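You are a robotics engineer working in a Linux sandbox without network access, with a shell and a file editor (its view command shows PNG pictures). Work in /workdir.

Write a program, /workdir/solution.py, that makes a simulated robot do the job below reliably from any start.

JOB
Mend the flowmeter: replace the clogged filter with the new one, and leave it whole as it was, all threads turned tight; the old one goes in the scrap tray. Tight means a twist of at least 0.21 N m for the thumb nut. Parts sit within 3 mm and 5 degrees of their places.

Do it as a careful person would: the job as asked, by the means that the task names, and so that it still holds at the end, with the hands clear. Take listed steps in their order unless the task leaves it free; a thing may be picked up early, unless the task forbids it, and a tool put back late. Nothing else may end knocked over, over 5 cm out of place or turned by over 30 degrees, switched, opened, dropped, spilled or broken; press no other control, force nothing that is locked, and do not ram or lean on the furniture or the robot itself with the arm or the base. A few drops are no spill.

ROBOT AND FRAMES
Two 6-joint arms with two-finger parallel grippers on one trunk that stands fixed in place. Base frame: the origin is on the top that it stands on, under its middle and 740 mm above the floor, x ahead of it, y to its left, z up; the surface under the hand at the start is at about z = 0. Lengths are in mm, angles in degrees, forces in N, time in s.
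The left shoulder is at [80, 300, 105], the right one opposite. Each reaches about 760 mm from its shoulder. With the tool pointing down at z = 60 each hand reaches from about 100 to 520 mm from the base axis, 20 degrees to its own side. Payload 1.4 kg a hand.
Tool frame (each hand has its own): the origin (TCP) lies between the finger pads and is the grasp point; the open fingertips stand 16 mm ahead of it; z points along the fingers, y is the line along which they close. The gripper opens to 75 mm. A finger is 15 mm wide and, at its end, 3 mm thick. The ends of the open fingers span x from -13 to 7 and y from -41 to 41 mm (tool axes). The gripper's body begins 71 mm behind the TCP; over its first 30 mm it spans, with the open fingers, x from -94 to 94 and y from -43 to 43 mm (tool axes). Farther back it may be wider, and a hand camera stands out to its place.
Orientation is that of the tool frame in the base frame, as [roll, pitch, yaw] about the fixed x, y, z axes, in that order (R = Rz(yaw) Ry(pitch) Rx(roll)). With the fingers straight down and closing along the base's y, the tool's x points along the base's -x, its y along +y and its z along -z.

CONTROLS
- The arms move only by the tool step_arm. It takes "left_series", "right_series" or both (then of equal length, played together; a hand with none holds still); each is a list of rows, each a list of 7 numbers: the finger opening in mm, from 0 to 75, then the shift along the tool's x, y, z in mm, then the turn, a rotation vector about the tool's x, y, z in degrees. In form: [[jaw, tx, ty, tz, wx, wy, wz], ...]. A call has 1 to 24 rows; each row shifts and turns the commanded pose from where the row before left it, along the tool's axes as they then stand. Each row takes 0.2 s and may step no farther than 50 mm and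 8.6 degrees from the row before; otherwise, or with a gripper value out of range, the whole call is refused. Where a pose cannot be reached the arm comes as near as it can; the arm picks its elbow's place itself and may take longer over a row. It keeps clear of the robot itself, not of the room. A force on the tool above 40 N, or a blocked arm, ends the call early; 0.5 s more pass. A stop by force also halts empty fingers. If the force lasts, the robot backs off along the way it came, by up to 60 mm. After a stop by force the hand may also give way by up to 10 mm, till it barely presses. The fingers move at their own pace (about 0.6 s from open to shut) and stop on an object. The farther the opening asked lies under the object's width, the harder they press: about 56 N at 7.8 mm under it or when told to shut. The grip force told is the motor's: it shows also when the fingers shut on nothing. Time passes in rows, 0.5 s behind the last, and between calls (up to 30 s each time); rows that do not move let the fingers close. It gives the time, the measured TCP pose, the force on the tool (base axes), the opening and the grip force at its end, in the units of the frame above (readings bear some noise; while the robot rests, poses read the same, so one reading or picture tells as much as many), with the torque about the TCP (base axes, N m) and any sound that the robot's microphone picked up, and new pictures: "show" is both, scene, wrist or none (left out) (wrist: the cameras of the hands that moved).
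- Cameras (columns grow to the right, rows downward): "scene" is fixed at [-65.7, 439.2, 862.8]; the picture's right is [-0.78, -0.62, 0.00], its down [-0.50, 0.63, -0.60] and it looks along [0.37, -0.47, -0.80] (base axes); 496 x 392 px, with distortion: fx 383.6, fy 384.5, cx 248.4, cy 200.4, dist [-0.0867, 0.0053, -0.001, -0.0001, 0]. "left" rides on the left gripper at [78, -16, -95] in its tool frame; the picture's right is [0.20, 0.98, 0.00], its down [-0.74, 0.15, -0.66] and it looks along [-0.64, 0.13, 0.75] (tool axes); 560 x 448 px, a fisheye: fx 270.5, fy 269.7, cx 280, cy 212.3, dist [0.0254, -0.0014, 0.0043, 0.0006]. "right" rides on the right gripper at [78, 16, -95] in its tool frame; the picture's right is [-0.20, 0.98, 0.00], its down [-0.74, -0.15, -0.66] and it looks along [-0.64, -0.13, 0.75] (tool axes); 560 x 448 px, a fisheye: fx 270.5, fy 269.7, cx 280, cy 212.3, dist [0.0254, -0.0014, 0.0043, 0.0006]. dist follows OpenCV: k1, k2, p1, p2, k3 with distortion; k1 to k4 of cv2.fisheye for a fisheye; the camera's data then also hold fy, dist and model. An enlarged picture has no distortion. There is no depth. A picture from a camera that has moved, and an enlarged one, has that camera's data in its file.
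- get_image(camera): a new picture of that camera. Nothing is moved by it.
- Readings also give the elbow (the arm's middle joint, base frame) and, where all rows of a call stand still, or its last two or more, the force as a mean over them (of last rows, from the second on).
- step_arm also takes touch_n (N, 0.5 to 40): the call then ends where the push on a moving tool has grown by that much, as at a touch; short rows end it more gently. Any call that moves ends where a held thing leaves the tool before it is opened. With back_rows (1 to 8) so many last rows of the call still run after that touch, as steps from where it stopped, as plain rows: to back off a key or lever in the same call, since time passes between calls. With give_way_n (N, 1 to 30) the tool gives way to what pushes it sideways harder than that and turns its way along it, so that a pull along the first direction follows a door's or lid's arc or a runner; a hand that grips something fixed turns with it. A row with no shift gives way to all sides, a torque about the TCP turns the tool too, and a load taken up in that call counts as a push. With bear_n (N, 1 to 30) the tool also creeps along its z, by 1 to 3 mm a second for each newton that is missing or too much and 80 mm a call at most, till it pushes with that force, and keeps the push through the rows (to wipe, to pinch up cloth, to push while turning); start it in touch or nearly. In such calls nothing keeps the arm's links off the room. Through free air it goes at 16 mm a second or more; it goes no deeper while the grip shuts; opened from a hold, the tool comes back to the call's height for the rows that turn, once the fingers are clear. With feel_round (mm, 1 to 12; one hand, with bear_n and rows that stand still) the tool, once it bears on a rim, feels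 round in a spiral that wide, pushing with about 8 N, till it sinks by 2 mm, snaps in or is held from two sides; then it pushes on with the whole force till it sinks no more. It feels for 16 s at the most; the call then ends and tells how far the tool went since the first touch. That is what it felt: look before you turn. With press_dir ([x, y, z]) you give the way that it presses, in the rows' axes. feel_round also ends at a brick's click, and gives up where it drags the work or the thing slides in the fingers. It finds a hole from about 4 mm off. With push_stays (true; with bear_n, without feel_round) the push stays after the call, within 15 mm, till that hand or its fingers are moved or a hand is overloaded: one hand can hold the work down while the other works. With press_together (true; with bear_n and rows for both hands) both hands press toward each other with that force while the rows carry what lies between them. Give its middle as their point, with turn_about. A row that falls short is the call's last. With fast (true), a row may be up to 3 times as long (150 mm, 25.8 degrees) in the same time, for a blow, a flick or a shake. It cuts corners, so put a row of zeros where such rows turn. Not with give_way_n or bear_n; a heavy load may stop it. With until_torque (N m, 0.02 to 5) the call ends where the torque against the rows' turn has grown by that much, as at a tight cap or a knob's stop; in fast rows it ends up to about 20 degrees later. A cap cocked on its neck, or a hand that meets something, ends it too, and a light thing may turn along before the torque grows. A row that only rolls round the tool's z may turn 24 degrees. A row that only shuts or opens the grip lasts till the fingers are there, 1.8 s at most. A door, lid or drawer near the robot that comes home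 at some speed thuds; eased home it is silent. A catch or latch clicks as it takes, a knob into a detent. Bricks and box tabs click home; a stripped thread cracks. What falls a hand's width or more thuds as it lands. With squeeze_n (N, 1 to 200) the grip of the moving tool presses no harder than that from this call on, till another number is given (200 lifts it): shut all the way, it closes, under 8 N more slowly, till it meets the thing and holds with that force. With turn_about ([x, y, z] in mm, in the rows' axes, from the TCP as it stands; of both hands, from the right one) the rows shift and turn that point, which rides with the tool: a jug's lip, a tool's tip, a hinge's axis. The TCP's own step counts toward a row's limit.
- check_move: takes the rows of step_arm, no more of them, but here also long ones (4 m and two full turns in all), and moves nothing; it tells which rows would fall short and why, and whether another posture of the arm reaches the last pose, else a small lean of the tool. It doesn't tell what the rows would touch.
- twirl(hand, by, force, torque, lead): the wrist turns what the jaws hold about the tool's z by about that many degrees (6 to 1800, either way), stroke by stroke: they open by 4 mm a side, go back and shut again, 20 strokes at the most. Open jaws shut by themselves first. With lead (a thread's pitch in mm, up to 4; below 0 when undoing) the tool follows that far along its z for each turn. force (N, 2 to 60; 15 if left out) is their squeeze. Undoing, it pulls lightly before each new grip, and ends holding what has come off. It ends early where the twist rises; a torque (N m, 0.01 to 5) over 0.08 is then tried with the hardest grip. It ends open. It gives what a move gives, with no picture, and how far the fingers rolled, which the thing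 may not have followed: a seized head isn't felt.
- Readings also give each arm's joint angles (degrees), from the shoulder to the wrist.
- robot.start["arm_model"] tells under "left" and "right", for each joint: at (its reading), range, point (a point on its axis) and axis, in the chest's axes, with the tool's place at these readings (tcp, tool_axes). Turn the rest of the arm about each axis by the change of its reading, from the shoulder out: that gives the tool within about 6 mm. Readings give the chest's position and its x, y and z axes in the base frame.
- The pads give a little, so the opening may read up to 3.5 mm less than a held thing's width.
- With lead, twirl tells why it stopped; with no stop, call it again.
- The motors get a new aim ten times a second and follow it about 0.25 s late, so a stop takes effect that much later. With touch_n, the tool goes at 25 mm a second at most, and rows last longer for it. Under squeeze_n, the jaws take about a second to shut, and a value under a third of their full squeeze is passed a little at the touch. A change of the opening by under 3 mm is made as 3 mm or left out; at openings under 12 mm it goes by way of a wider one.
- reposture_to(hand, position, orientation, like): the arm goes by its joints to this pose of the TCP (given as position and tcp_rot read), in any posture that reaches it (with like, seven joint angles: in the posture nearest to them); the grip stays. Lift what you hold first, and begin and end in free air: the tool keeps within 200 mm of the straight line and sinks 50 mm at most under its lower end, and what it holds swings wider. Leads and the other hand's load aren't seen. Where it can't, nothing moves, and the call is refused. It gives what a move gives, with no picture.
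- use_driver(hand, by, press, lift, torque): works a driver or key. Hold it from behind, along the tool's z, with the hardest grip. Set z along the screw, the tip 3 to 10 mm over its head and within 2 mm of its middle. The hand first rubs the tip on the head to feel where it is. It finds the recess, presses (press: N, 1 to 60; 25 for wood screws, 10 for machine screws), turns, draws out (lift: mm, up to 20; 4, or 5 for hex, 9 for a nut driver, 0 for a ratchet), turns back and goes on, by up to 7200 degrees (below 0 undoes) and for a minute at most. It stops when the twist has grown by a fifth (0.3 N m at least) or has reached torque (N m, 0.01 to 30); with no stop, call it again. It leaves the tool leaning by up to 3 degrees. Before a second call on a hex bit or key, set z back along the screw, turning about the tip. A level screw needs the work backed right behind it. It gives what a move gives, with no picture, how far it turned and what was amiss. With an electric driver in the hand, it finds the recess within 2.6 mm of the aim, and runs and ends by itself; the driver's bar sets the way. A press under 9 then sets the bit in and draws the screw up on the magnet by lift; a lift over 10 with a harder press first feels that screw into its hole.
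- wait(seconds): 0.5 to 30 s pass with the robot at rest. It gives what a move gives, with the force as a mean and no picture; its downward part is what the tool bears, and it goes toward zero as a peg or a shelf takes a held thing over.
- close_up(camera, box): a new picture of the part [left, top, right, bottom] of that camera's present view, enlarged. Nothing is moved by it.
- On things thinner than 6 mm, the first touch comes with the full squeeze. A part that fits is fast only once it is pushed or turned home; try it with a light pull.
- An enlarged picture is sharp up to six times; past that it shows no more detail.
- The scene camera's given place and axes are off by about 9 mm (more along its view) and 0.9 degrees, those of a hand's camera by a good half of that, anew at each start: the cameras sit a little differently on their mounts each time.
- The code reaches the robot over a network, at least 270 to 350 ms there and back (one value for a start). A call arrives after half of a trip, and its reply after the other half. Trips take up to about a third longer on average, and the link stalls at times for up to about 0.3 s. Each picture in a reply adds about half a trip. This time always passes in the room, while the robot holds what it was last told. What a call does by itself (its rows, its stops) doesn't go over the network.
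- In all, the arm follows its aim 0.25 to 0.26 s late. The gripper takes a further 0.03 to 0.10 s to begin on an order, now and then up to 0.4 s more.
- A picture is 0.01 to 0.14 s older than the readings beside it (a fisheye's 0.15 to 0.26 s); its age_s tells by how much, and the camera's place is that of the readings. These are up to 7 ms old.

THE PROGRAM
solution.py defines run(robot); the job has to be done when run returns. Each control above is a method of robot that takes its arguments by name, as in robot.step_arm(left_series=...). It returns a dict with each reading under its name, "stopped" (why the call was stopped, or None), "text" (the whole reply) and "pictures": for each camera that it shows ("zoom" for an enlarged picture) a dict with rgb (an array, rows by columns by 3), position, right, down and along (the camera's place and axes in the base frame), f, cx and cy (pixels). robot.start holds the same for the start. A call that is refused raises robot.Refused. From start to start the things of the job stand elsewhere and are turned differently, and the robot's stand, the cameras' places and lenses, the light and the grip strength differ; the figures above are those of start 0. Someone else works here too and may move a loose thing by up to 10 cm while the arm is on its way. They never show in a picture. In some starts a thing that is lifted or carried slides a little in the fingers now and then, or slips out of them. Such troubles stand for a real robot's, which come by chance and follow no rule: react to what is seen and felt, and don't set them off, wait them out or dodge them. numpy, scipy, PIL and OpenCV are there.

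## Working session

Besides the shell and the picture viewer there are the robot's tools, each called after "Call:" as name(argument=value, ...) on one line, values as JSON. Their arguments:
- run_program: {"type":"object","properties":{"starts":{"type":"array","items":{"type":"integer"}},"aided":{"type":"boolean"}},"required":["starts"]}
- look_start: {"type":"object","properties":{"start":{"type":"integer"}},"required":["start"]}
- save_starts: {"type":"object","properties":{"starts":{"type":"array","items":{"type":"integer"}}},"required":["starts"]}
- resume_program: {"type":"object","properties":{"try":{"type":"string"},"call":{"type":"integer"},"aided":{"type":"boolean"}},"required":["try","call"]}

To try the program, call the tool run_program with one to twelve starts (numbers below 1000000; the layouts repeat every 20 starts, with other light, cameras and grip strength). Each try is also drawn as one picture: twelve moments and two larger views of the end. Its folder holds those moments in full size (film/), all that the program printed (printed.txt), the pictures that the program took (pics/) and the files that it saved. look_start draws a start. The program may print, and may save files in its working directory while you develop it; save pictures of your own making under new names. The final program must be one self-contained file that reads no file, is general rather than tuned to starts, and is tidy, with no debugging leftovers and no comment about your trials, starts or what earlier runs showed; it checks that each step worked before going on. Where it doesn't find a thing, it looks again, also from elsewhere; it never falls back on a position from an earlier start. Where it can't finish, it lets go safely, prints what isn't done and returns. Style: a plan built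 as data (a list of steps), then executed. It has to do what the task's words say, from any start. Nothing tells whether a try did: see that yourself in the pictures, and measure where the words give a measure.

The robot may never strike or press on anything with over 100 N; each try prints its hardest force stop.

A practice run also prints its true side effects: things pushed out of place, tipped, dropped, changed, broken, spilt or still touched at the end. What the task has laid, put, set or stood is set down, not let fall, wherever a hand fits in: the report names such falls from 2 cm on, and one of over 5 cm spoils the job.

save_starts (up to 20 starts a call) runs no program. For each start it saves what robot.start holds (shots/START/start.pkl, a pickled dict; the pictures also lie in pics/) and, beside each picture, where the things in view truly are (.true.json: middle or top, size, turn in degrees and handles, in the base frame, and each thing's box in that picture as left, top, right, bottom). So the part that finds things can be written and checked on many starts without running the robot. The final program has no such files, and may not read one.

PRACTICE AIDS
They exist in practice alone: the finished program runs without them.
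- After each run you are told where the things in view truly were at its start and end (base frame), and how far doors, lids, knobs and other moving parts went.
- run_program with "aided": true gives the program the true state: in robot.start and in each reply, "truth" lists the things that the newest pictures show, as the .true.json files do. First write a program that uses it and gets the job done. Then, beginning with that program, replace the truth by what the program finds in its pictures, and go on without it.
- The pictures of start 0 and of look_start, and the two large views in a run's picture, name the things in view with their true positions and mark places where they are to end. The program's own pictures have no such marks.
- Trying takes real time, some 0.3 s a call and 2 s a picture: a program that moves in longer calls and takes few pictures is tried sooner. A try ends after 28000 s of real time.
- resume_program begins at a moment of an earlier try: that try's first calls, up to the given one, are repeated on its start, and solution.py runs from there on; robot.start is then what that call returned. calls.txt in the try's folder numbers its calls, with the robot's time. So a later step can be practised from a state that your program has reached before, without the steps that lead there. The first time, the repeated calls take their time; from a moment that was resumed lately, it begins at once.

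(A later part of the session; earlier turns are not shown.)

```bash
cd /workdir; grep -n "does not come off" runs/032_start38/trace.txt | head -3; n=$(grep -n "does not come off" runs/032_start38/trace.txt | head -1 | cut -d: -f1); sed -n "$((n-25)),$((n+40))p" runs/032_start38/trace.txt | grep -v "allows\|use$" | cut -c1-190
```

```text
851:1766.6   EXC take Failed('the thumb nut 3 does not come off')
880:1799.8   EXC take Failed('the thumb nut 3 does not come off')
909:1832.8   EXC take Failed('the thumb nut 3 does not come off')
1724.1   spot thumb nut 3
1724.1    sight thumb nut 3 left True #529 share 0.86 n 32 P0 [-34.1  58.3  62.6] 18.1 err[-0.1 -0.7  0.5] yaw 136.0 tilt 0
1724.1   best left [80]
1732.5   travel left [-34.1  58.3 107.8] off [-1.  -1.5  1.3] lag [ 0.1 -0.8  1.5 -2.3 -0.6 -0.1]
1734.0   look_at_meter True #530 share 0.84 n 204 [ 0.   0.5 -0.2 -0.1  0.1 -0. ]
1734.0   sight thumb nut 3 left True #531 share 0.86 n 88 P0 [-33.8  58.6  62.2] 18.1 err[ 0.2 -0.4  0.1] yaw 136.0 tilt 0
1734.0  locate thumb nut 3
1734.0   best left [100]
1740.6   travel left [-33.8  58.6 108. ] off [ 1.2  3.  -0.6] lag [ 0.  -0.8  1.5 -2.2 -0.2 -0.1]
1742.1   look_at_meter True #532 share 0.82 n 165 [ 0.   0.9  0.  -0.1 -0.1  0.1]
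1742.1   sight thumb nut 3 left True #533 share 0.97 n 138 P0 [-34.   58.5  62.6] 18.1 err[ 0.  -0.5  0.5] yaw 136.0 tilt 0
1742.1  stand_up thumb nut 3
1742.1  take thumb nut 3
1742.1   best left [ 15.  -58.4 -85.4]
1746.8   grip (40,) 40.2 0.1
1755.8   travel left [-34.   58.5  95.4] off [-0.5  1.2  1.8] lag [ 0.  -0.4  1.1 -2.2  0.1 -0. ]
1757.3   look_at_meter True #534 share 0.93 n 259 [-0.1  0.5  0.  -0.  -0.  -0.1]
1757.3   sight thumb nut 3 left True #535 share 0.92 n 98 P0 [-33.9  58.7  62.1] 18.1 err[ 0.1 -0.3  0. ] yaw 136.0 tilt 0
1762.2   ease_down [-33.9  58.7  68.6] off [-0.1 -0.   0.6]
1763.9   grip (0, 20) 26.5 19.5
1765.3   slide [-33.9  58.7  79.6] off [  0.9   0.7 -10.4] F [1.1, -1.4, -6.9]
1766.6   slide [-33.9  58.7  68.6] off [0.9 0.5 0.2] F [1.4, -1.7, 3.4]
1766.6   EXC take Failed('the thumb nut 3 does not come off')
1766.6  recover
1767.7   grip (38.5,) 38.2 0.2
1770.2   synchronise [ 0.1 -0.3  0.3 -0.2 -0.1 -0.1]
1771.4   grip (75,) 74.9 0.0
1771.4  locate thumb nut 3
1771.4   best left [-20]
1774.2   travel left [-33.9  58.7 107.9] off [-0.4  0.8  0.1] lag [ 0.  -0.   0.  -0.  -0.1 -0.1]
1775.6   look_at_meter True #536 share 0.90 n 260 [-0.4 -0.2  0.   0.  -0.   0. ]
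1775.6   sight thumb nut 3 left True #537 share 0.79 n 81 P0 [-33.9  59.   62.4] 18.1 err[ 0.1 -0.   0.3] yaw 136.0 tilt 0
1775.6  locate thumb nut 3
1775.6   best left [-40]
1780.3   travel left [-33.9  59.  108.2] off [ 0.7  0.9 -0.6] lag [-0.1  0.  -0.1  0.1 -0.   0. ]
1781.8   look_at_meter True #538 share 0.93 n 302 [ 0.1  0.1  0.1  0.  -0.  -0. ]
1781.8   sight thumb nut 3 left True #539 share 0.98 n 94 P0 [-33.7  58.4  62. ] 18.1 err[ 0.3 -0.6 -0.1] yaw 136.0 tilt 0
1781.8  stand_up thumb nut 3
1781.8  take thumb nut 3
1781.8   best left [ 15.  -58.4 -85.4]
1786.8   grip (40,) 40.2 0.0
1788.9   travel left [-33.7  58.4  94.8] off [-0.3 -0.1  0.1] lag [ 0.  -0.2  0.1 -0.2 -0.  -0.2]
1790.3   look_at_meter True #540 share 0.92 n 249 [-0.2 -0.4  0.2  0.  -0.   0. ]
1790.3   sight thumb nut 3 left True #541 share 0.92 n 100 P0 [-33.9  59.2  62.5] 18.1 err[0.1 0.2 0.4] yaw 136.0 tilt 0
1795.2   ease_down [-33.9  59.2  69. ] off [0.3 0.3 0.5]
1797.0   grip (0, 20) 26.5 19.3
1798.5   slide [-33.9  59.2  80. ] off [  0.    0.  -10.1] F [-0.8, 0.7, -7.9]
1799.8   slide [-33.9  59.2  69. ] off [0.3 0.3 0.4] F [0.6, -1.8, 3.9]
1799.8   EXC take Failed('the thumb nut 3 does not come off')
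1799.8  recover
1801.0   grip (38.5,) 38.2 0.0
1803.5   synchronise [ 0.  -0.3 -0.3  0.3 -0.3 -0.1]
1804.8   grip (75,) 74.9 0.1
1804.8  locate thumb nut 3
1804.8   best left [-40]
1807.7   travel left [-33.9  59.2 108.3] off [-0.3  0.9  2.3] lag [ 0.   0.1 -0.4  0.3 -0.2 -0. ]
1809.2   look_at_meter True #542 share 0.94 n 308 [ 0.   0.3 -0.1  0.1 -0.  -0.1]
1809.2   sight thumb nut 3 left True #543 share 0.96 n 96 P0 [-33.8  58.5  62. ] 18.1 err[ 0.2 -0.5 -0.1] yaw 136.0 tilt 0
1809.2  locate thumb nut 3
```

```bash
cd /workdir; grep -n "EXC\|INJECTED\|MARK\|!!" runs/032_start25/trace.txt | cut -c1-170 | grep -v "left the tool'\]$" | tail -60
```

```text
1:   0.0  == MARK (0, 'raise the hands') call 0 rt 0
6:  14.5  == MARK (1, 'find the flowmeter') call 8 rt 7
10:  16.1  == MARK (2, 'calibrate the nearer arm') call 12 rt 12
25:  53.5  == MARK (3, 'find the new filter') call 35 rt 34
29:  59.5  == MARK (4, 'find the scrap tray') call 39 rt 39
33:  62.5  == MARK (5, 'take off thumb nut 1') call 43 rt 52
83: 236.9  == MARK (6, 'take off thumb nut 2') call 118 rt 184
133: 474.9  == MARK (7, 'take off thumb nut 3') call 231 rt 378
172: 651.0   !! INJECTED DROP thumb nut 3 [ -2.  -62.5 157.8] lean 50
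173: 652.2   !! ["left joints allow a turn about the tool's z of: [20.0, -230.0]", 'heard: thud']
174: 653.7   EXC grip Lost('the thumb nut 3 slipped from the fingers')
175: 653.7   EXC put Lost('the thumb nut 3 slipped from the fingers')
234: 745.6   !! INJECTED DROP thumb nut 3 [  1.4 -37.9 150.4] lean 45
235: 746.8   !! ["left joints allow a turn about the tool's z of: [80.0, -160.0]", 'heard: thud']
236: 748.2   EXC grip Lost('the thumb nut 3 slipped from the fingers')
237: 748.2   EXC put Lost('the thumb nut 3 slipped from the fingers')
339: 920.5  == MARK (8, 'take off the inlet nozzle') call 484 rt 756
395:1011.2   EXC best OutOfReach('neither hand can get there')
396:1011.2   EXC take OutOfReach('neither hand can get there')
438:1079.8   EXC take Failed('the thumb nut 2 does not come off')
516:1215.3   !! step_arm stopped in row 1 (left hand): the held thing left the tool; the commanded pose is now the measured one ["left joints allow a turn about the tool'
517:1215.3   EXC move Lost('the inlet nozzle slipped from the fingers')
518:1215.3   EXC travel Lost('the inlet nozzle slipped from the fingers')
519:1215.3   EXC put Lost('the inlet nozzle slipped from the fingers')
533:1223.4    EXC best OutOfReach('neither hand can get there')
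592:1327.9  == MARK (9, 'take off the flow straightener') call 767 rt 1109
625:1374.0   !! INJECTED DROP flow straightener [  50.8 -119.4  163.3] lean 46
626:1375.3   !! ["left joints allow a turn about the tool's z of: [70.0, -170.0]", 'heard: thud']
627:1376.8   EXC grip Lost('the flow straightener slipped from the fingers')
628:1376.8   EXC put Lost('the flow straightener slipped from the fingers')
659:1443.9  == MARK (10, 'put the clogged filter in the scrap tray') call 838 rt 1206
723:1541.9  == MARK (11, 'fit the new filter') call 910 rt 1297
768:1607.3  == MARK (12, 'fit the flow straightener') call 956 rt 1353
898:1849.2  == MARK (13, 'fit the inlet nozzle') call 1111 rt 1543
953:1925.1  == MARK (14, 'screw thumb nut 1 on tight') call 1167 rt 1609
1003:2091.3   !! step_arm stopped in row 7 (left hand): the held thing left the tool; the commanded pose is now the measured one ["left joints allow a turn about the tool
1022:2112.8  == MARK (15, 'screw thumb nut 2 on tight') call 1263 rt 1750
1037:2127.6   EXC best OutOfReach('neither hand can get there')
1038:2127.6   EXC take OutOfReach('neither hand can get there')
1042:2140.8   EXC best OutOfReach('neither hand can get there')
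1043:2140.8   EXC take OutOfReach('neither hand can get there')
```

```bash
cd /workdir; sed -n '172,235p;339,345p;380,592p' runs/032_start25/trace.txt | grep -v "allows\|use$\|look_at_meter True\|travel" | cut -c1-170
```

```text
 651.0   !! INJECTED DROP thumb nut 3 [ -2.  -62.5 157.8] lean 50
 652.2   !! ["left joints allow a turn about the tool's z of: [20.0, -230.0]", 'heard: thud']
 653.7   EXC grip Lost('the thumb nut 3 slipped from the fingers')
 653.7   EXC put Lost('the thumb nut 3 slipped from the fingers')
 653.7  recover
 656.2   synchronise [ 0.2  0.1 -0.1  0.3  0.3  0.5]
 657.7   grip (75,) 74.9 0.1
 657.7   locate thumb nut 3
 657.7    best left [0]
 665.2    sight thumb nut 3 left False #72 share 0.12 n 21 P0
 665.2    spot thumb nut 3
 665.2     sight thumb nut 3 left False #86 share 0.65 n 30 P0
 665.2     sight thumb nut 3 left False #100 share 0.35 n 33 P0
 665.2     sight thumb nut 3 left False #114 share 0.47 n 8 P0
 665.2    best left [80]
 685.4    sight thumb nut 3 left False #129 share 0.07 n 10 P0
 685.4    spot thumb nut 3
 685.4     sight thumb nut 3 left False #143 share 0.40 n 17 P0
 685.4     pattern 0.032
 685.4     sight thumb nut 3 left True #157 share 0.10 n 3 P0 [-69.7   1.5  56.1] -45.7 err[ 0.3  0.5 -0. ] yaw 11.0 tilt 0
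 685.4    best left [40]
 702.2    pattern 0.046
 702.2    sight thumb nut 3 left True #172 share 0.32 n 26 P0 [-70.5   1.3  56.3] -45.7 err[-0.5  0.3  0.2] yaw 11.0 tilt 0
 702.2  locate thumb nut 3
 702.2   best left [40]
 710.2   sight thumb nut 3 left True #174 share 0.94 n 172 P0 [-70.2   1.2  56.4] -45.7 err[-0.2  0.2  0.3] yaw 11.0 tilt 0
 710.2  lies_at thumb nut 3
 710.2   sight thumb nut 3 left True #176 share 0.99 n 134 P0 [-70.4   0.9  56.4] -45.7 err[-0.4 -0.1  0.3] yaw 11.0 tilt 0
 710.2   locate thumb nut 3
 710.2    best left [40]
 717.2    sight thumb nut 3 left True #178 share 0.98 n 137 P0 [-70.9   0.8  56.4] -45.7 err[-0.9 -0.2  0.3] yaw 11.0 tilt 0
 717.2  stand_up thumb nut 3
 717.2  take thumb nut 3
 717.2   best left [ 15.   -7.9 -41. ]
 722.3   grip (40,) 39.7 0.0
 727.1   sight thumb nut 3 left True #180 share 0.92 n 106 P0 [-69.5   0.9  56.3] -45.7 err[ 0.5 -0.1  0.2] yaw 11.0 tilt 0
 732.0   ease_down [-69.5   0.9  62.8] off [0.2 0.2 0.3]
 734.0   grip (0, 20) 25.6 15.4
 735.5   slide [-69.5   0.9  73.8] off [-1.2 -0.2 -3.8] F [1.1, -2.4, 0.4]
 736.5   slide [-69.5   0.9  75.8] off [-1.8 -0.4 -3.7] F [-0.1, 2.0, -3.2]
 736.5  put
 738.0   check_hold True #181 share 0.94 n 51 [-69.    0.4  65.2] lean 0.7 yaw -45.9 hold [ 1.5  0.1 23.6] err[ 2.1 -0.6 -0.9] yaw 15.0 tilt 0
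 745.6   !! INJECTED DROP thumb nut 3 [  1.4 -37.9 150.4] lean 45
 746.8   !! ["left joints allow a turn about the tool's z of: [80.0, -160.0]", 'heard: thud']
 920.5  == MARK (8, 'take off the inlet nozzle') call 484 rt 756
 930.2  free_spot [  0. 355.   0.] 0.0
 930.2  locate inlet nozzle
 930.2   best right [0]
 970.4    best right [60]
 986.2    sight thumb nut 2 right False #297 share 0.04 n 6 P0
 986.2    spot thumb nut 2
 999.5    spot thumb nut 2
 999.5     sight thumb nut 2 scene True #298 share 1.00 n 56 P0 [ 24.  -81.8  53.6] 45.1 err[-1.  -0.8 -2.5] yaw 129.0 tilt 180
 999.5    best right [-80]
1011.2    sight thumb nut 2 right True #300 share 0.86 n 85 P0 [ 25.6 -81.   50.9] 45.1 err[ 0.6  0.  -5.2] yaw 129.0 tilt 180
1011.2  stand_up thumb nut 2
1011.2  take thumb nut 2
1011.2   EXC best OutOfReach('neither hand can get there')
1011.2   EXC take OutOfReach('neither hand can get there')
1011.2  recover
1019.5   synchronise [-0.  -0.2 -0.3  0.1  0.  -0.2]
1020.8   grip (75,) 74.6 0.0
1028.9  free_spot [  0. 355.   0.] 0.0
1028.9  locate inlet nozzle
1028.9   best right [0]
1040.5   sight inlet nozzle right True #302 share 0.80 n 102 P0 [-0.3 -1.7 56.1] -0.1 err[-0.3 -0.7  0.1] yaw 0.0 tilt 0
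1040.5  lies_at thumb nut 1
1040.5   sight thumb nut 1 right False #304 share 0.00 n 0 P0
1040.5   locate thumb nut 1
1040.5    best right [-20]
1047.4    sight thumb nut 1 right True #306 share 0.83 n 45 P0 [34.6 59.7 55.3] 38.2 err[ 0.6  0.7 -0.8] yaw 246.0 tilt 0
1047.4  lies_at thumb nut 2
1047.4   sight thumb nut 2 right False #308 share 0.62 n 13 P0
1047.4   locate thumb nut 2
1047.4    best right [-40]
1056.8    sight thumb nut 2 right True #310 share 0.70 n 105 P0 [ 22.5 -81.7  54.8] 45.1 err[-2.5 -0.7 -1.3] yaw 129.0 tilt 180
1056.8  stand_up thumb nut 2
1056.8  take thumb nut 2
1056.8   best right [15.  59.3  4.2]
1061.8   grip (40,) 39.4 0.1
1066.1   sight thumb nut 2 right True #312 share 0.85 n 120 P0 [ 25.1 -81.   51.4] 45.1 err[ 0.1  0.  -4.7] yaw 129.0 tilt 180
1074.3   ease_down [ 25.1 -81.   57.9] off [-0.3  1.   2.6]
1076.8   grip (0, 20) 25.9 15.3
1078.6   slide [ 25.1 -81.   68.9] off [ -1.6  -1.4 -10.6] F [0.6, -0.2, -0.9]
1079.8   slide [ 25.1 -81.   57.9] off [-0.4 -2.9 -0.5] F [-2.6, -3.8, 3.3]
1079.8   EXC take Failed('the thumb nut 2 does not come off')
1079.8  recover
1081.1   grip (37.6,) 37.8 0.0
1083.7   synchronise [ 0.1  0.4 -0.3  0.2 -0.5  0. ]
1085.1   grip (75,) 74.6 0.0
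1094.8  free_spot [  0. 355.   0.] 0.0
1094.8  locate inlet nozzle
1094.8   best right [0]
1106.7   sight inlet nozzle right True #314 share 0.81 n 100 P0 [-0.6 -1.1 55.9] 0.7 err[-1.6 -1.9 -0.1] yaw 0.0 tilt 0
1106.7  lies_at thumb nut 1
1106.7   sight thumb nut 1 right False #316 share 0.00 n 0 P0
1106.7   locate thumb nut 1
1106.7    best right [-20]
1113.6    sight thumb nut 1 right True #318 share 0.81 n 50 P0 [34.  59.1 55.7] 38.2 err[-0.   0.1 -0.4] yaw 246.0 tilt 0
1113.6  lies_at thumb nut 2
1113.6   sight thumb nut 2 right False #320 share 0.00 n 0 P0
1113.6   locate thumb nut 2
1113.6    best right [-40]
1123.0    sight thumb nut 2 right True #322 share 0.74 n 112 P0 [ 23.5 -84.1  52.5] 45.1 err[-1.5 -1.1 -3.6] yaw 128.0 tilt 180
1123.0  stand_up thumb nut 2
1123.0  take thumb nut 2
1123.0   best right [25.  99.  74.2]
1130.0   grip (40,) 39.7 0.0
1136.1   sight thumb nut 2 right True #324 share 0.73 n 104 P0 [ 25.9 -83.6  51.5] 45.1 err[ 0.9 -0.6 -4.6] yaw 128.0 tilt 180
1141.1   ease_down [ 25.9 -83.6  58. ] off [ 0.5 -0.2 -0.1]
1143.2   grip (0, 20) 25.6 15.6
1144.8   slide [ 25.9 -83.6  69. ] off [ 0.4 -0.3 -5.1] F [1.1, 0.9, -0.1]
1146.1   slide [ 25.9 -83.6  71. ] off [-0.  -0.6 -5.3] F [-3.3, -3.9, -2.1]
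1146.1  put
1147.6   check_hold True #328 share 0.41 n 44 [ 23.9 -81.9  59.8] lean 1.3 yaw 45.3 hold [ 2.6  0.1 22.7] err[-1.  -0.  -5.3] yaw 123.0 tilt 179
1156.4   check_hold False #333 share 0.47 n 60 [-68.6  -2.3  68.2] lean 0.9 yaw 20.4 hold [ 2.6  0.1 22.7] err[-0.5 -0.2 -4.9] yaw 98.0 tilt 178
1162.6   ease_down [-68.4  -1.7  66.6] off [-0.4 -0.5 -1.4]
1164.0   slide [-68.4  -1.7  59.6] off [0.3 0.2 0.7] F [0.0, 0.8, 0.1]
1165.3   slide [-68.4  -1.7  55.3] off [0.4 0.2 4. ] F [0.5, 2.0, 2.0]
1166.4   slide [-68.4  -1.7  58.2] off [ 0.8 -0.   0.6] F [-2.5, -3.4, -2.1]
1166.4   let_go thumb nut 2
1167.7    grip (40,) 39.7 0.0
1169.1  lies_at thumb nut 2
1170.5   sight thumb nut 2 right True #335 share 0.72 n 127 P0 [-68.2   0.8  51. ] 20.1 err[ 0.8 -0.2 -5.1] yaw 97.0 tilt 180
1170.5  lies_at thumb nut 3
1170.5   sight thumb nut 3 right True #337 share 0.82 n 75 P0 [ 35.7 -57.8  55.8] -152.2 err[-0.3 -0.8 -0.3] yaw 83.0 tilt 0
1170.5  take inlet nozzle
1186.0   best left [ 15.  -36.3  45.3]
1187.6   grip (70,) 69.8 0.1
1194.5   sight inlet nozzle left True #339 share 0.81 n 125 P0 [-0.1  0.2 55.9] 0.3 err[-1.1 -0.7 -0.1] yaw 0.0 tilt 0
1199.7   ease_down [ -0.1   0.2 100.9] off [ 0.1 -0.2  0.7]
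1201.3   grip (0, 45) 57.3 42.5
1202.8   slide [ -0.1   0.2 111.9] off [-0.1  0.3 -4.4] F [-0.3, -0.3, -2.6]
1204.2   slide [ -0.1   0.2 122.7] off [-0.7  0.  -5. ] F [-1.2, 0.1, -2.5]
1205.8   slide [ -0.1   0.2 133.6] off [-0.9  0.1 -0.6] F [-1.1, 0.1, -2.2]
1207.3   slide [ -0.1   0.2 144.4] off [-0.6  1.  -0.6] F [0.4, -0.2, -1.7]
1208.9   slide [ -0.1   0.2 155.2] off [ 0.1  0.5 -0.6] F [-1.4, 0.1, -4.0]
1210.3   slide [ -0.1   0.2 166. ] off [-0.1 -0.1  0.4] F [2.0, -0.4, -1.0]
1210.3  put
1211.8   check_hold True #340 share 0.87 n 189 [  0.4   0.6 121.5] lean 0.2 yaw 0.7 hold [13.1  0.  59.3] err[-0.5 -0.2 -0.6] yaw 1.0 tilt 0
1215.3   !! step_arm stopped in row 1 (left hand): the held thing left the tool; the commanded pose is now the measured one ["left joints allow a turn about the tool's z 
1215.3   EXC move Lost('the inlet nozzle slipped from the fingers')
1215.3   EXC put Lost('the inlet nozzle slipped from the fingers')
1215.3  recover
1217.8   synchronise [-0.1 -0.3 -0.2 -0.  -0.2 -0.2]
1219.5   grip (75,) 74.9 0.1
1219.5   locate inlet nozzle
1219.5    best left [0]
1223.4    sight inlet nozzle left False #342 share 0.13 n 19 P0
1223.4    spot inlet nozzle
1223.4     sight inlet nozzle left False #351 share 0.24 n 12 P0
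1223.4     sight inlet nozzle left False #360 share 0.20 n 26 P0
1223.4     sight inlet nozzle left False #369 share 0.10 n 7 P0
1223.4    EXC best OutOfReach('neither hand can get there')
1237.2    spot inlet nozzle
1237.2     sight inlet nozzle scene True #378 share 0.40 n 40 P0 [ 1.  -0.8 55.4] 0.0 err[ 0.   0.2 -0.6] yaw 0.0 tilt 0
1237.2    best left [-40]
1249.8    sight inlet nozzle left True #380 share 0.93 n 128 P0 [ 0.6 -1.2 55.9] -0.2 err[-0.4 -0.3 -0.1] yaw 0.0 tilt 0
1258.6  free_spot [  0. 355.   0.] 0.0
1258.6  locate inlet nozzle
1258.6   best left [-40]
1268.7   sight inlet nozzle left True #382 share 0.94 n 127 P0 [ 0.6 -0.9 55.9] -0.2 err[-0.4  0.1 -0.1] yaw 0.0 tilt 0
1268.7  lies_at thumb nut 1
1268.7   sight thumb nut 1 left True #384 share 1.00 n 34 P0 [33.6 58.3 56. ] 38.2 err[-0.4 -0.7 -0.1] yaw 246.0 tilt 0
1268.7  lies_at thumb nut 2
1268.7   sight thumb nut 2 left False #386 share 1.00 n 18 P0
1268.7   locate thumb nut 2
1268.7    best left [0]
1278.0    sight thumb nut 2 left True #388 share 0.67 n 104 P0 [-68.7   1.2  51. ] 20.1 err[ 0.3  0.2 -5.1] yaw 97.0 tilt 180
1278.0  lies_at thumb nut 3
1278.0   sight thumb nut 3 left True #390 share 0.81 n 62 P0 [ 34.2 -56.1  56.7] -152.2 err[-1.8  0.9  0.6] yaw 83.0 tilt 0
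1278.0  take inlet nozzle
1278.0   best left [ 15.  -36.   45.3]
1283.7   grip (70,) 70.1 0.0
1289.3   sight inlet nozzle left True #392 share 0.78 n 104 P0 [ 1.  -0.8 55.3] -0.1 err[-0.   0.2 -0.7] yaw 0.0 tilt 0
1294.7   ease_down [  1.   -0.8 100.3] off [0.5 0.5 0.1]
1296.2   grip (0, 45) 57.3 41.9
1297.7   slide [  1.   -0.8 111.3] off [-1.4  0.8 -3.5] F [-0.2, 1.6, -1.7]
1299.1   slide [  1.   -0.8 122.2] off [-1.1  0.7 -4.2] F [-1.1, 0.9, -3.8]
1300.6   slide [  1.   -0.8 133. ] off [-0.2  0.1 -1.6] F [-0.5, 1.1, -2.5]
1302.0   slide [  1.   -0.8 143.8] off [-0.4 -0.6 -0.1] F [2.0, -0.6, -0.5]
1303.5   slide [  1.   -0.8 154.6] off [-0.1  0.3  0. ] F [-1.5, 1.3, -4.0]
1305.0   slide [  1.   -0.8 165.4] off [-0.2 -0.3  0.2] F [-0.3, 0.6, -3.7]
1305.0  put
1306.5   check_hold True #393 share 0.85 n 188 [  1.5  -1.7 120.9] lean 0.3 yaw -0.0 hold [12.3  0.1 59.5] err[-0.3 -0.6 -0.2] yaw 0.0 tilt 0
1315.8   check_hold True #394 share 0.75 n 191 [ -0.6 356.4  18.7] lean 0.7 yaw 81.2 hold [12.3  0.3 59.5] err[0.2 1.8 0.8] yaw 81.0 tilt 0
1320.0   ease_down [ -0.5 354.2  48.8] off [0.6 0.  0.4]
1321.5   slide [ -0.5 354.2  41.8] off [ 1.1 -0.1  4.4] F [0.4, 0.2, 1.0]
1322.5   slide [ -0.5 354.2  41.2] off [ 1.1 -0.1  5. ] F [1.4, 0.1, 3.8]
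1323.6   slide [ -0.5 354.2  45.2] off [ 1.3 -0.4  1.1] F [-0.9, -1.7, -0.2]
1323.6   let_go inlet nozzle
1324.8    grip (70,) 70.1 0.1
1326.5  lies_at inlet nozzle
1327.9   sight inlet nozzle left True #395 share 0.79 n 167 P0 [  0.6 355.1   1.5] 81.0 err[0.2 1.9 1.5] yaw 81.0 tilt 0
1327.9  == MARK (9, 'take off the flow straightener') call 767 rt 1109
```

```bash
cd /workdir; sed -n '1022,1200p' runs/032_start25/trace.txt | grep -v "allows\|use$\|look_at_meter True\|travel" | cut -c1-170 | head -70; cat runs/032_start25/printed.txt
```

```text
2112.8  == MARK (15, 'screw thumb nut 2 on tight') call 1263 rt 1750
2112.8  locate thumb nut 2
2112.8   best left [60]
2122.2   sight thumb nut 2 left True #596 share 0.61 n 73 P0 [-68.    1.3  50.7] 20.1 err[ 1.   0.3 -5.4] yaw 97.0 tilt 180
2122.2  locate thumb nut 2
2122.2   best left [60]
2127.6   sight thumb nut 2 left True #598 share 0.62 n 75 P0 [-67.9   1.3  50.8] 20.1 err[ 1.1  0.3 -5.3] yaw 97.0 tilt 180
2127.6  stand_up thumb nut 2
2127.6  take thumb nut 2
2127.6   EXC best OutOfReach('neither hand can get there')
2127.6   EXC take OutOfReach('neither hand can get there')
2140.8  free_spot [  5. 220.   0.] 0.0
2140.8  take thumb nut 2
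2140.8   EXC best OutOfReach('neither hand can get there')
2140.8   EXC take OutOfReach('neither hand can get there')
2140.8  recover
2146.9   synchronise [ 0.1 -0.5  0.1 -0.3  0.4  0. ]
2148.2   grip (75,) 74.9 0.1
2148.2  locate thumb nut 2
2148.2   best left [0]
2156.9   sight thumb nut 2 left False #600 share 0.47 n 81 P0
2156.9   spot thumb nut 2
2156.9    sight thumb nut 2 left True #601 share 0.75 n 72 P0 [-68.3   1.1  51. ] 20.1 err[ 0.7  0.1 -5.1] yaw 97.0 tilt 180
2156.9   best left [0]
2165.9   sight thumb nut 2 left True #603 share 0.60 n 72 P0 [-68.2   0.8  50.7] 20.1 err[ 0.8 -0.2 -5.4] yaw 97.0 tilt 180
2165.9  locate thumb nut 2
2165.9   best left [0]
2173.2   sight thumb nut 2 left True #605 share 0.72 n 125 P0 [-69.3   2.   51.8] 20.1 err[-0.3  1.  -4.3] yaw 97.0 tilt 180
2173.2  stand_up thumb nut 2
2173.2  take thumb nut 2
2173.2   best left [   0.  -122.2   22.4]
2180.4   grip (40,) 40.0 0.0
2187.6   sight thumb nut 2 left True #607 share 0.84 n 151 P0 [-68.1   1.1  51.5] 20.1 err[ 0.9  0.1 -4.6] yaw 97.0 tilt 180
2194.8   ease_down [-68.1   1.1  58. ] off [-0.5  0.1 -1. ]
2196.9   grip (0, 20) 27.2 16.1
2198.4   slide [-68.1   1.1  69. ] off [-0.3 -1.7 -0.8] F [1.3, -1.5, -0.7]
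2199.5   slide [-68.1   1.1  71. ] off [-0.7 -0.8 -0.1] F [2.3, -2.3, 0.1]
2199.5  put
2201.1   check_hold True #608 share 0.95 n 131 [-68.1   1.3  64.3] lean 1.5 yaw 20.1 hold [ 1.8  0.1 22.7] err[-0.1  0.5 -5.8] yaw 97.0 tilt 180
2211.5   check_hold True #610 share 0.95 n 110 [-34.4  59.7 103. ] lean 0.4 yaw 164.8 hold [ 1.9  0.1 22.7] err[-0.4 -0.2 -5.1] yaw 237.0 tilt 179
2216.2   ease_down [-33.5  59.   95.2] off [ 0.3 -0.4  0.6]
2217.8   slide [-33.5  59.   88.2] off [ 1.1 -0.8 -0.3] F [1.4, -0.2, 0.3]
2219.2   slide [-33.5  59.   80.9] off [ 0.2 -0.5 -0.2] F [0.9, -0.2, -0.9]
2220.8   slide [-33.5  59.   73.7] off [ 0.3  0.  -0.7] F [0.7, -0.5, 1.5]
2223.8   slide [-33.5  59.   68. ] off [ 0.3  0.4 -0.7] F [-1.2, -0.3, -0.5]
2225.0   slide [-33.5  59.   66.2] off [-0.2  0.   0. ] F [0.6, 0.2, -0.4]
2225.0   let_go thumb nut 2
2226.2    grip (40,) 39.7 0.0
2227.5  lies_at thumb nut 2
2228.9   sight thumb nut 2 left True #612 share 0.88 n 151 P0 [-34.5  58.4  56.9] 164.7 err[-0.5  0.4 -5.2] yaw 237.0 tilt 180
2228.9   locate thumb nut 2
2228.9    best left [20]
2237.4    sight thumb nut 2 left True #614 share 0.84 n 128 P0 [-35.1  58.6  57.9] 164.6 err[-1.1  0.6 -4.2] yaw 237.0 tilt 180
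2237.4  recover
2241.5   synchronise [ 0.1  0.1 -0.1  0.  -0.1  0.1]
2242.8   grip (75,) 74.9 0.1
2242.8  locate thumb nut 2
2242.8   best left [20]
2248.1   sight thumb nut 2 left True #616 share 0.75 n 108 P0 [-34.2  58.6  57.1] 164.6 err[-0.2  0.6 -5. ] yaw 237.0 tilt 180
2248.1  take_stance thumb nut 2
2248.1   best left [  25.   -57.7 -127.7]
2253.9   grip (38,) 37.8 0.2
2266.6   ease_down [-34.   58.9  63.6] off [ 0.  -0.2 -0.5]
2266.6  spin thumb nut 2
2266.6  tighten thumb nut 2
2268.1   move tz 0.02 gap 37.8 yawlag 0.2 off [-0.4  0.2 -1.7] F [-1.0, 1.8, -0.5]
2269.4   grip (0, 50) 26.2 52.8
2270.5   move tz 0.05 gap 26.2 yawlag 0.3 off [-0.8  0.2 -1.8] F [0.2, -1.1, -0.4]
2271.5   move tz 0.21 gap 26.2 yawlag 0.9 off [-1.1  0.2 -1.5] F [-0.3, -1.4, 0.0]
2272.6   move tz 0.1 gap 26.2 yawlag 1.1 off [-0.7  0.3 -1.1] F [-0.4, 0.5, 1.8]
Trouble: the thumb nut 3 slipped from the fingers
Trouble: the thumb nut 3 slipped from the fingers
Trouble: neither hand can get there
Trouble: the thumb nut 2 does not come off
Trouble: the inlet nozzle slipped from the fingers
Trouble: the flow straightener slipped from the fingers
Trouble: neither hand can get there
Trouble: the thumb nut 2 is not in its place
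Trouble: the thumb nut 2 is not in its place
Trouble: the thumb nut 2 is not in its place
Trouble: the thumb nut 2 is not in its place
Trouble: the thumb nut 2 is not in its place
NOT DONE screw thumb nut 2 on tight
```

```bash
cd /workdir; n=$(grep -n "INJECTED" runs/032_start29/trace.txt | tail -1 | cut -d: -f1); sed -n "$((n-3)),$((n+75))p" runs/032_start29/trace.txt | grep -v "allows\|use$\|look_at_meter True\|travel" | cut -c1-170; cat runs/032_start29/printed.txt
```

```text
1049.3  put
1050.7   check_hold True #303 share 0.81 n 275 [ 0.3 -0.9 86.8] lean 0.6 yaw -0.0 hold [ 7.1  0.1 24.5] err[-0.6  0.2 -0.2] yaw 0.0 tilt 1
1056.7   !! INJECTED DROP flow straightener [ -4.4 170.8 150.8] lean 25
1057.9   !! ["right joints allow a turn about the tool's z of: [30.0, -40.0]", 'heard: thud']
1059.7   EXC grip Lost('the flow straightener slipped from the fingers')
1059.7   EXC put Lost('the flow straightener slipped from the fingers')
1059.7  recover
1062.1   synchronise [ 0.  -0.5  0.4 -0.4 -0.3  0. ]
1063.5   grip (75,) 74.9 0.1
1063.5   locate flow straightener
1063.5    best right [40]
1068.0    sight flow straightener right False #317 share 0.01 n 3 P0
1068.0    spot flow straightener
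1068.0    best right [-20]
1078.2    sight flow straightener right False #331 share 0.04 n 9 P0
1078.2    spot flow straightener
1078.2    best right [120]
1092.5    sight flow straightener right False #345 share 0.00 n 0 P0
1092.5    spot flow straightener
1092.5     sight flow straightener right False #359 share 0.20 n 12 P0
1111.2    spot flow straightener
1111.2     sight flow straightener scene False #373 share 0.19 n 21 P0
1120.0    spot flow straightener
1121.4     sight flow straightener right False #387 share 0.05 n 2 P0
1121.4    spot flow straightener
1128.3    spot flow straightener
1129.7    spot flow straightener
1129.7     sight flow straightener scene False #401 share 0.21 n 24 P0
1136.6    spot flow straightener
1138.1    spot flow straightener
1138.1     sight flow straightener scene False #415 share 0.13 n 16 P0
1149.5    spot flow straightener
1150.9     sight flow straightener left False #429 share 0.09 n 10 P0
1150.9     sight flow straightener left False #443 share 0.08 n 8 P0
1150.9    spot flow straightener
1150.9     sight flow straightener scene False #457 share 0.19 n 22 P0
1164.1    spot flow straightener
1165.5    spot flow straightener
1165.5     sight flow straightener scene False #471 share 0.15 n 19 P0
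1172.5    spot flow straightener
1173.9    spot flow straightener
1173.9     sight flow straightener scene False #485 share 0.22 n 24 P0
1173.9    EXC locate Failed('the flow straightener is not to be seen')
1173.9   EXC recover Failed('the flow straightener is not to be seen')
1173.9  recover
1180.3   synchronise [-0.1 -0.2 -0.1  0.1 -0.1 -0.1]
1181.5   grip (75,) 74.9 0.1
1183.6  free_spot [-15. 205.   0.] 0.0
1183.6  locate flow straightener
1183.6   best left [0]
1191.3   sight flow straightener left False #499 share 0.03 n 6 P0
1191.3   spot flow straightener
1191.3    sight flow straightener left False #513 share 0.25 n 13 P0
1191.3   best left [60]
1202.9   sight flow straightener left False #527 share 0.02 n 6 P0
1202.9   spot flow straightener
1202.9   best left [120]
Trouble: the thumb nut 1 slipped from the fingers
Trouble: the thumb nut 1 slipped from the fingers
Trouble: the flow straightener slipped from the fingers
Trouble: the flow straightener is not to be seen
Trouble: the flow straightener is not to be seen
Trouble: the flow straightener is not to be seen
Trouble: the flow straightener is not to be seen
Trouble: the flow straightener is not to be seen
Trouble: the flow straightener is not to be seen
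NOT DONE take off the flow straightener
```

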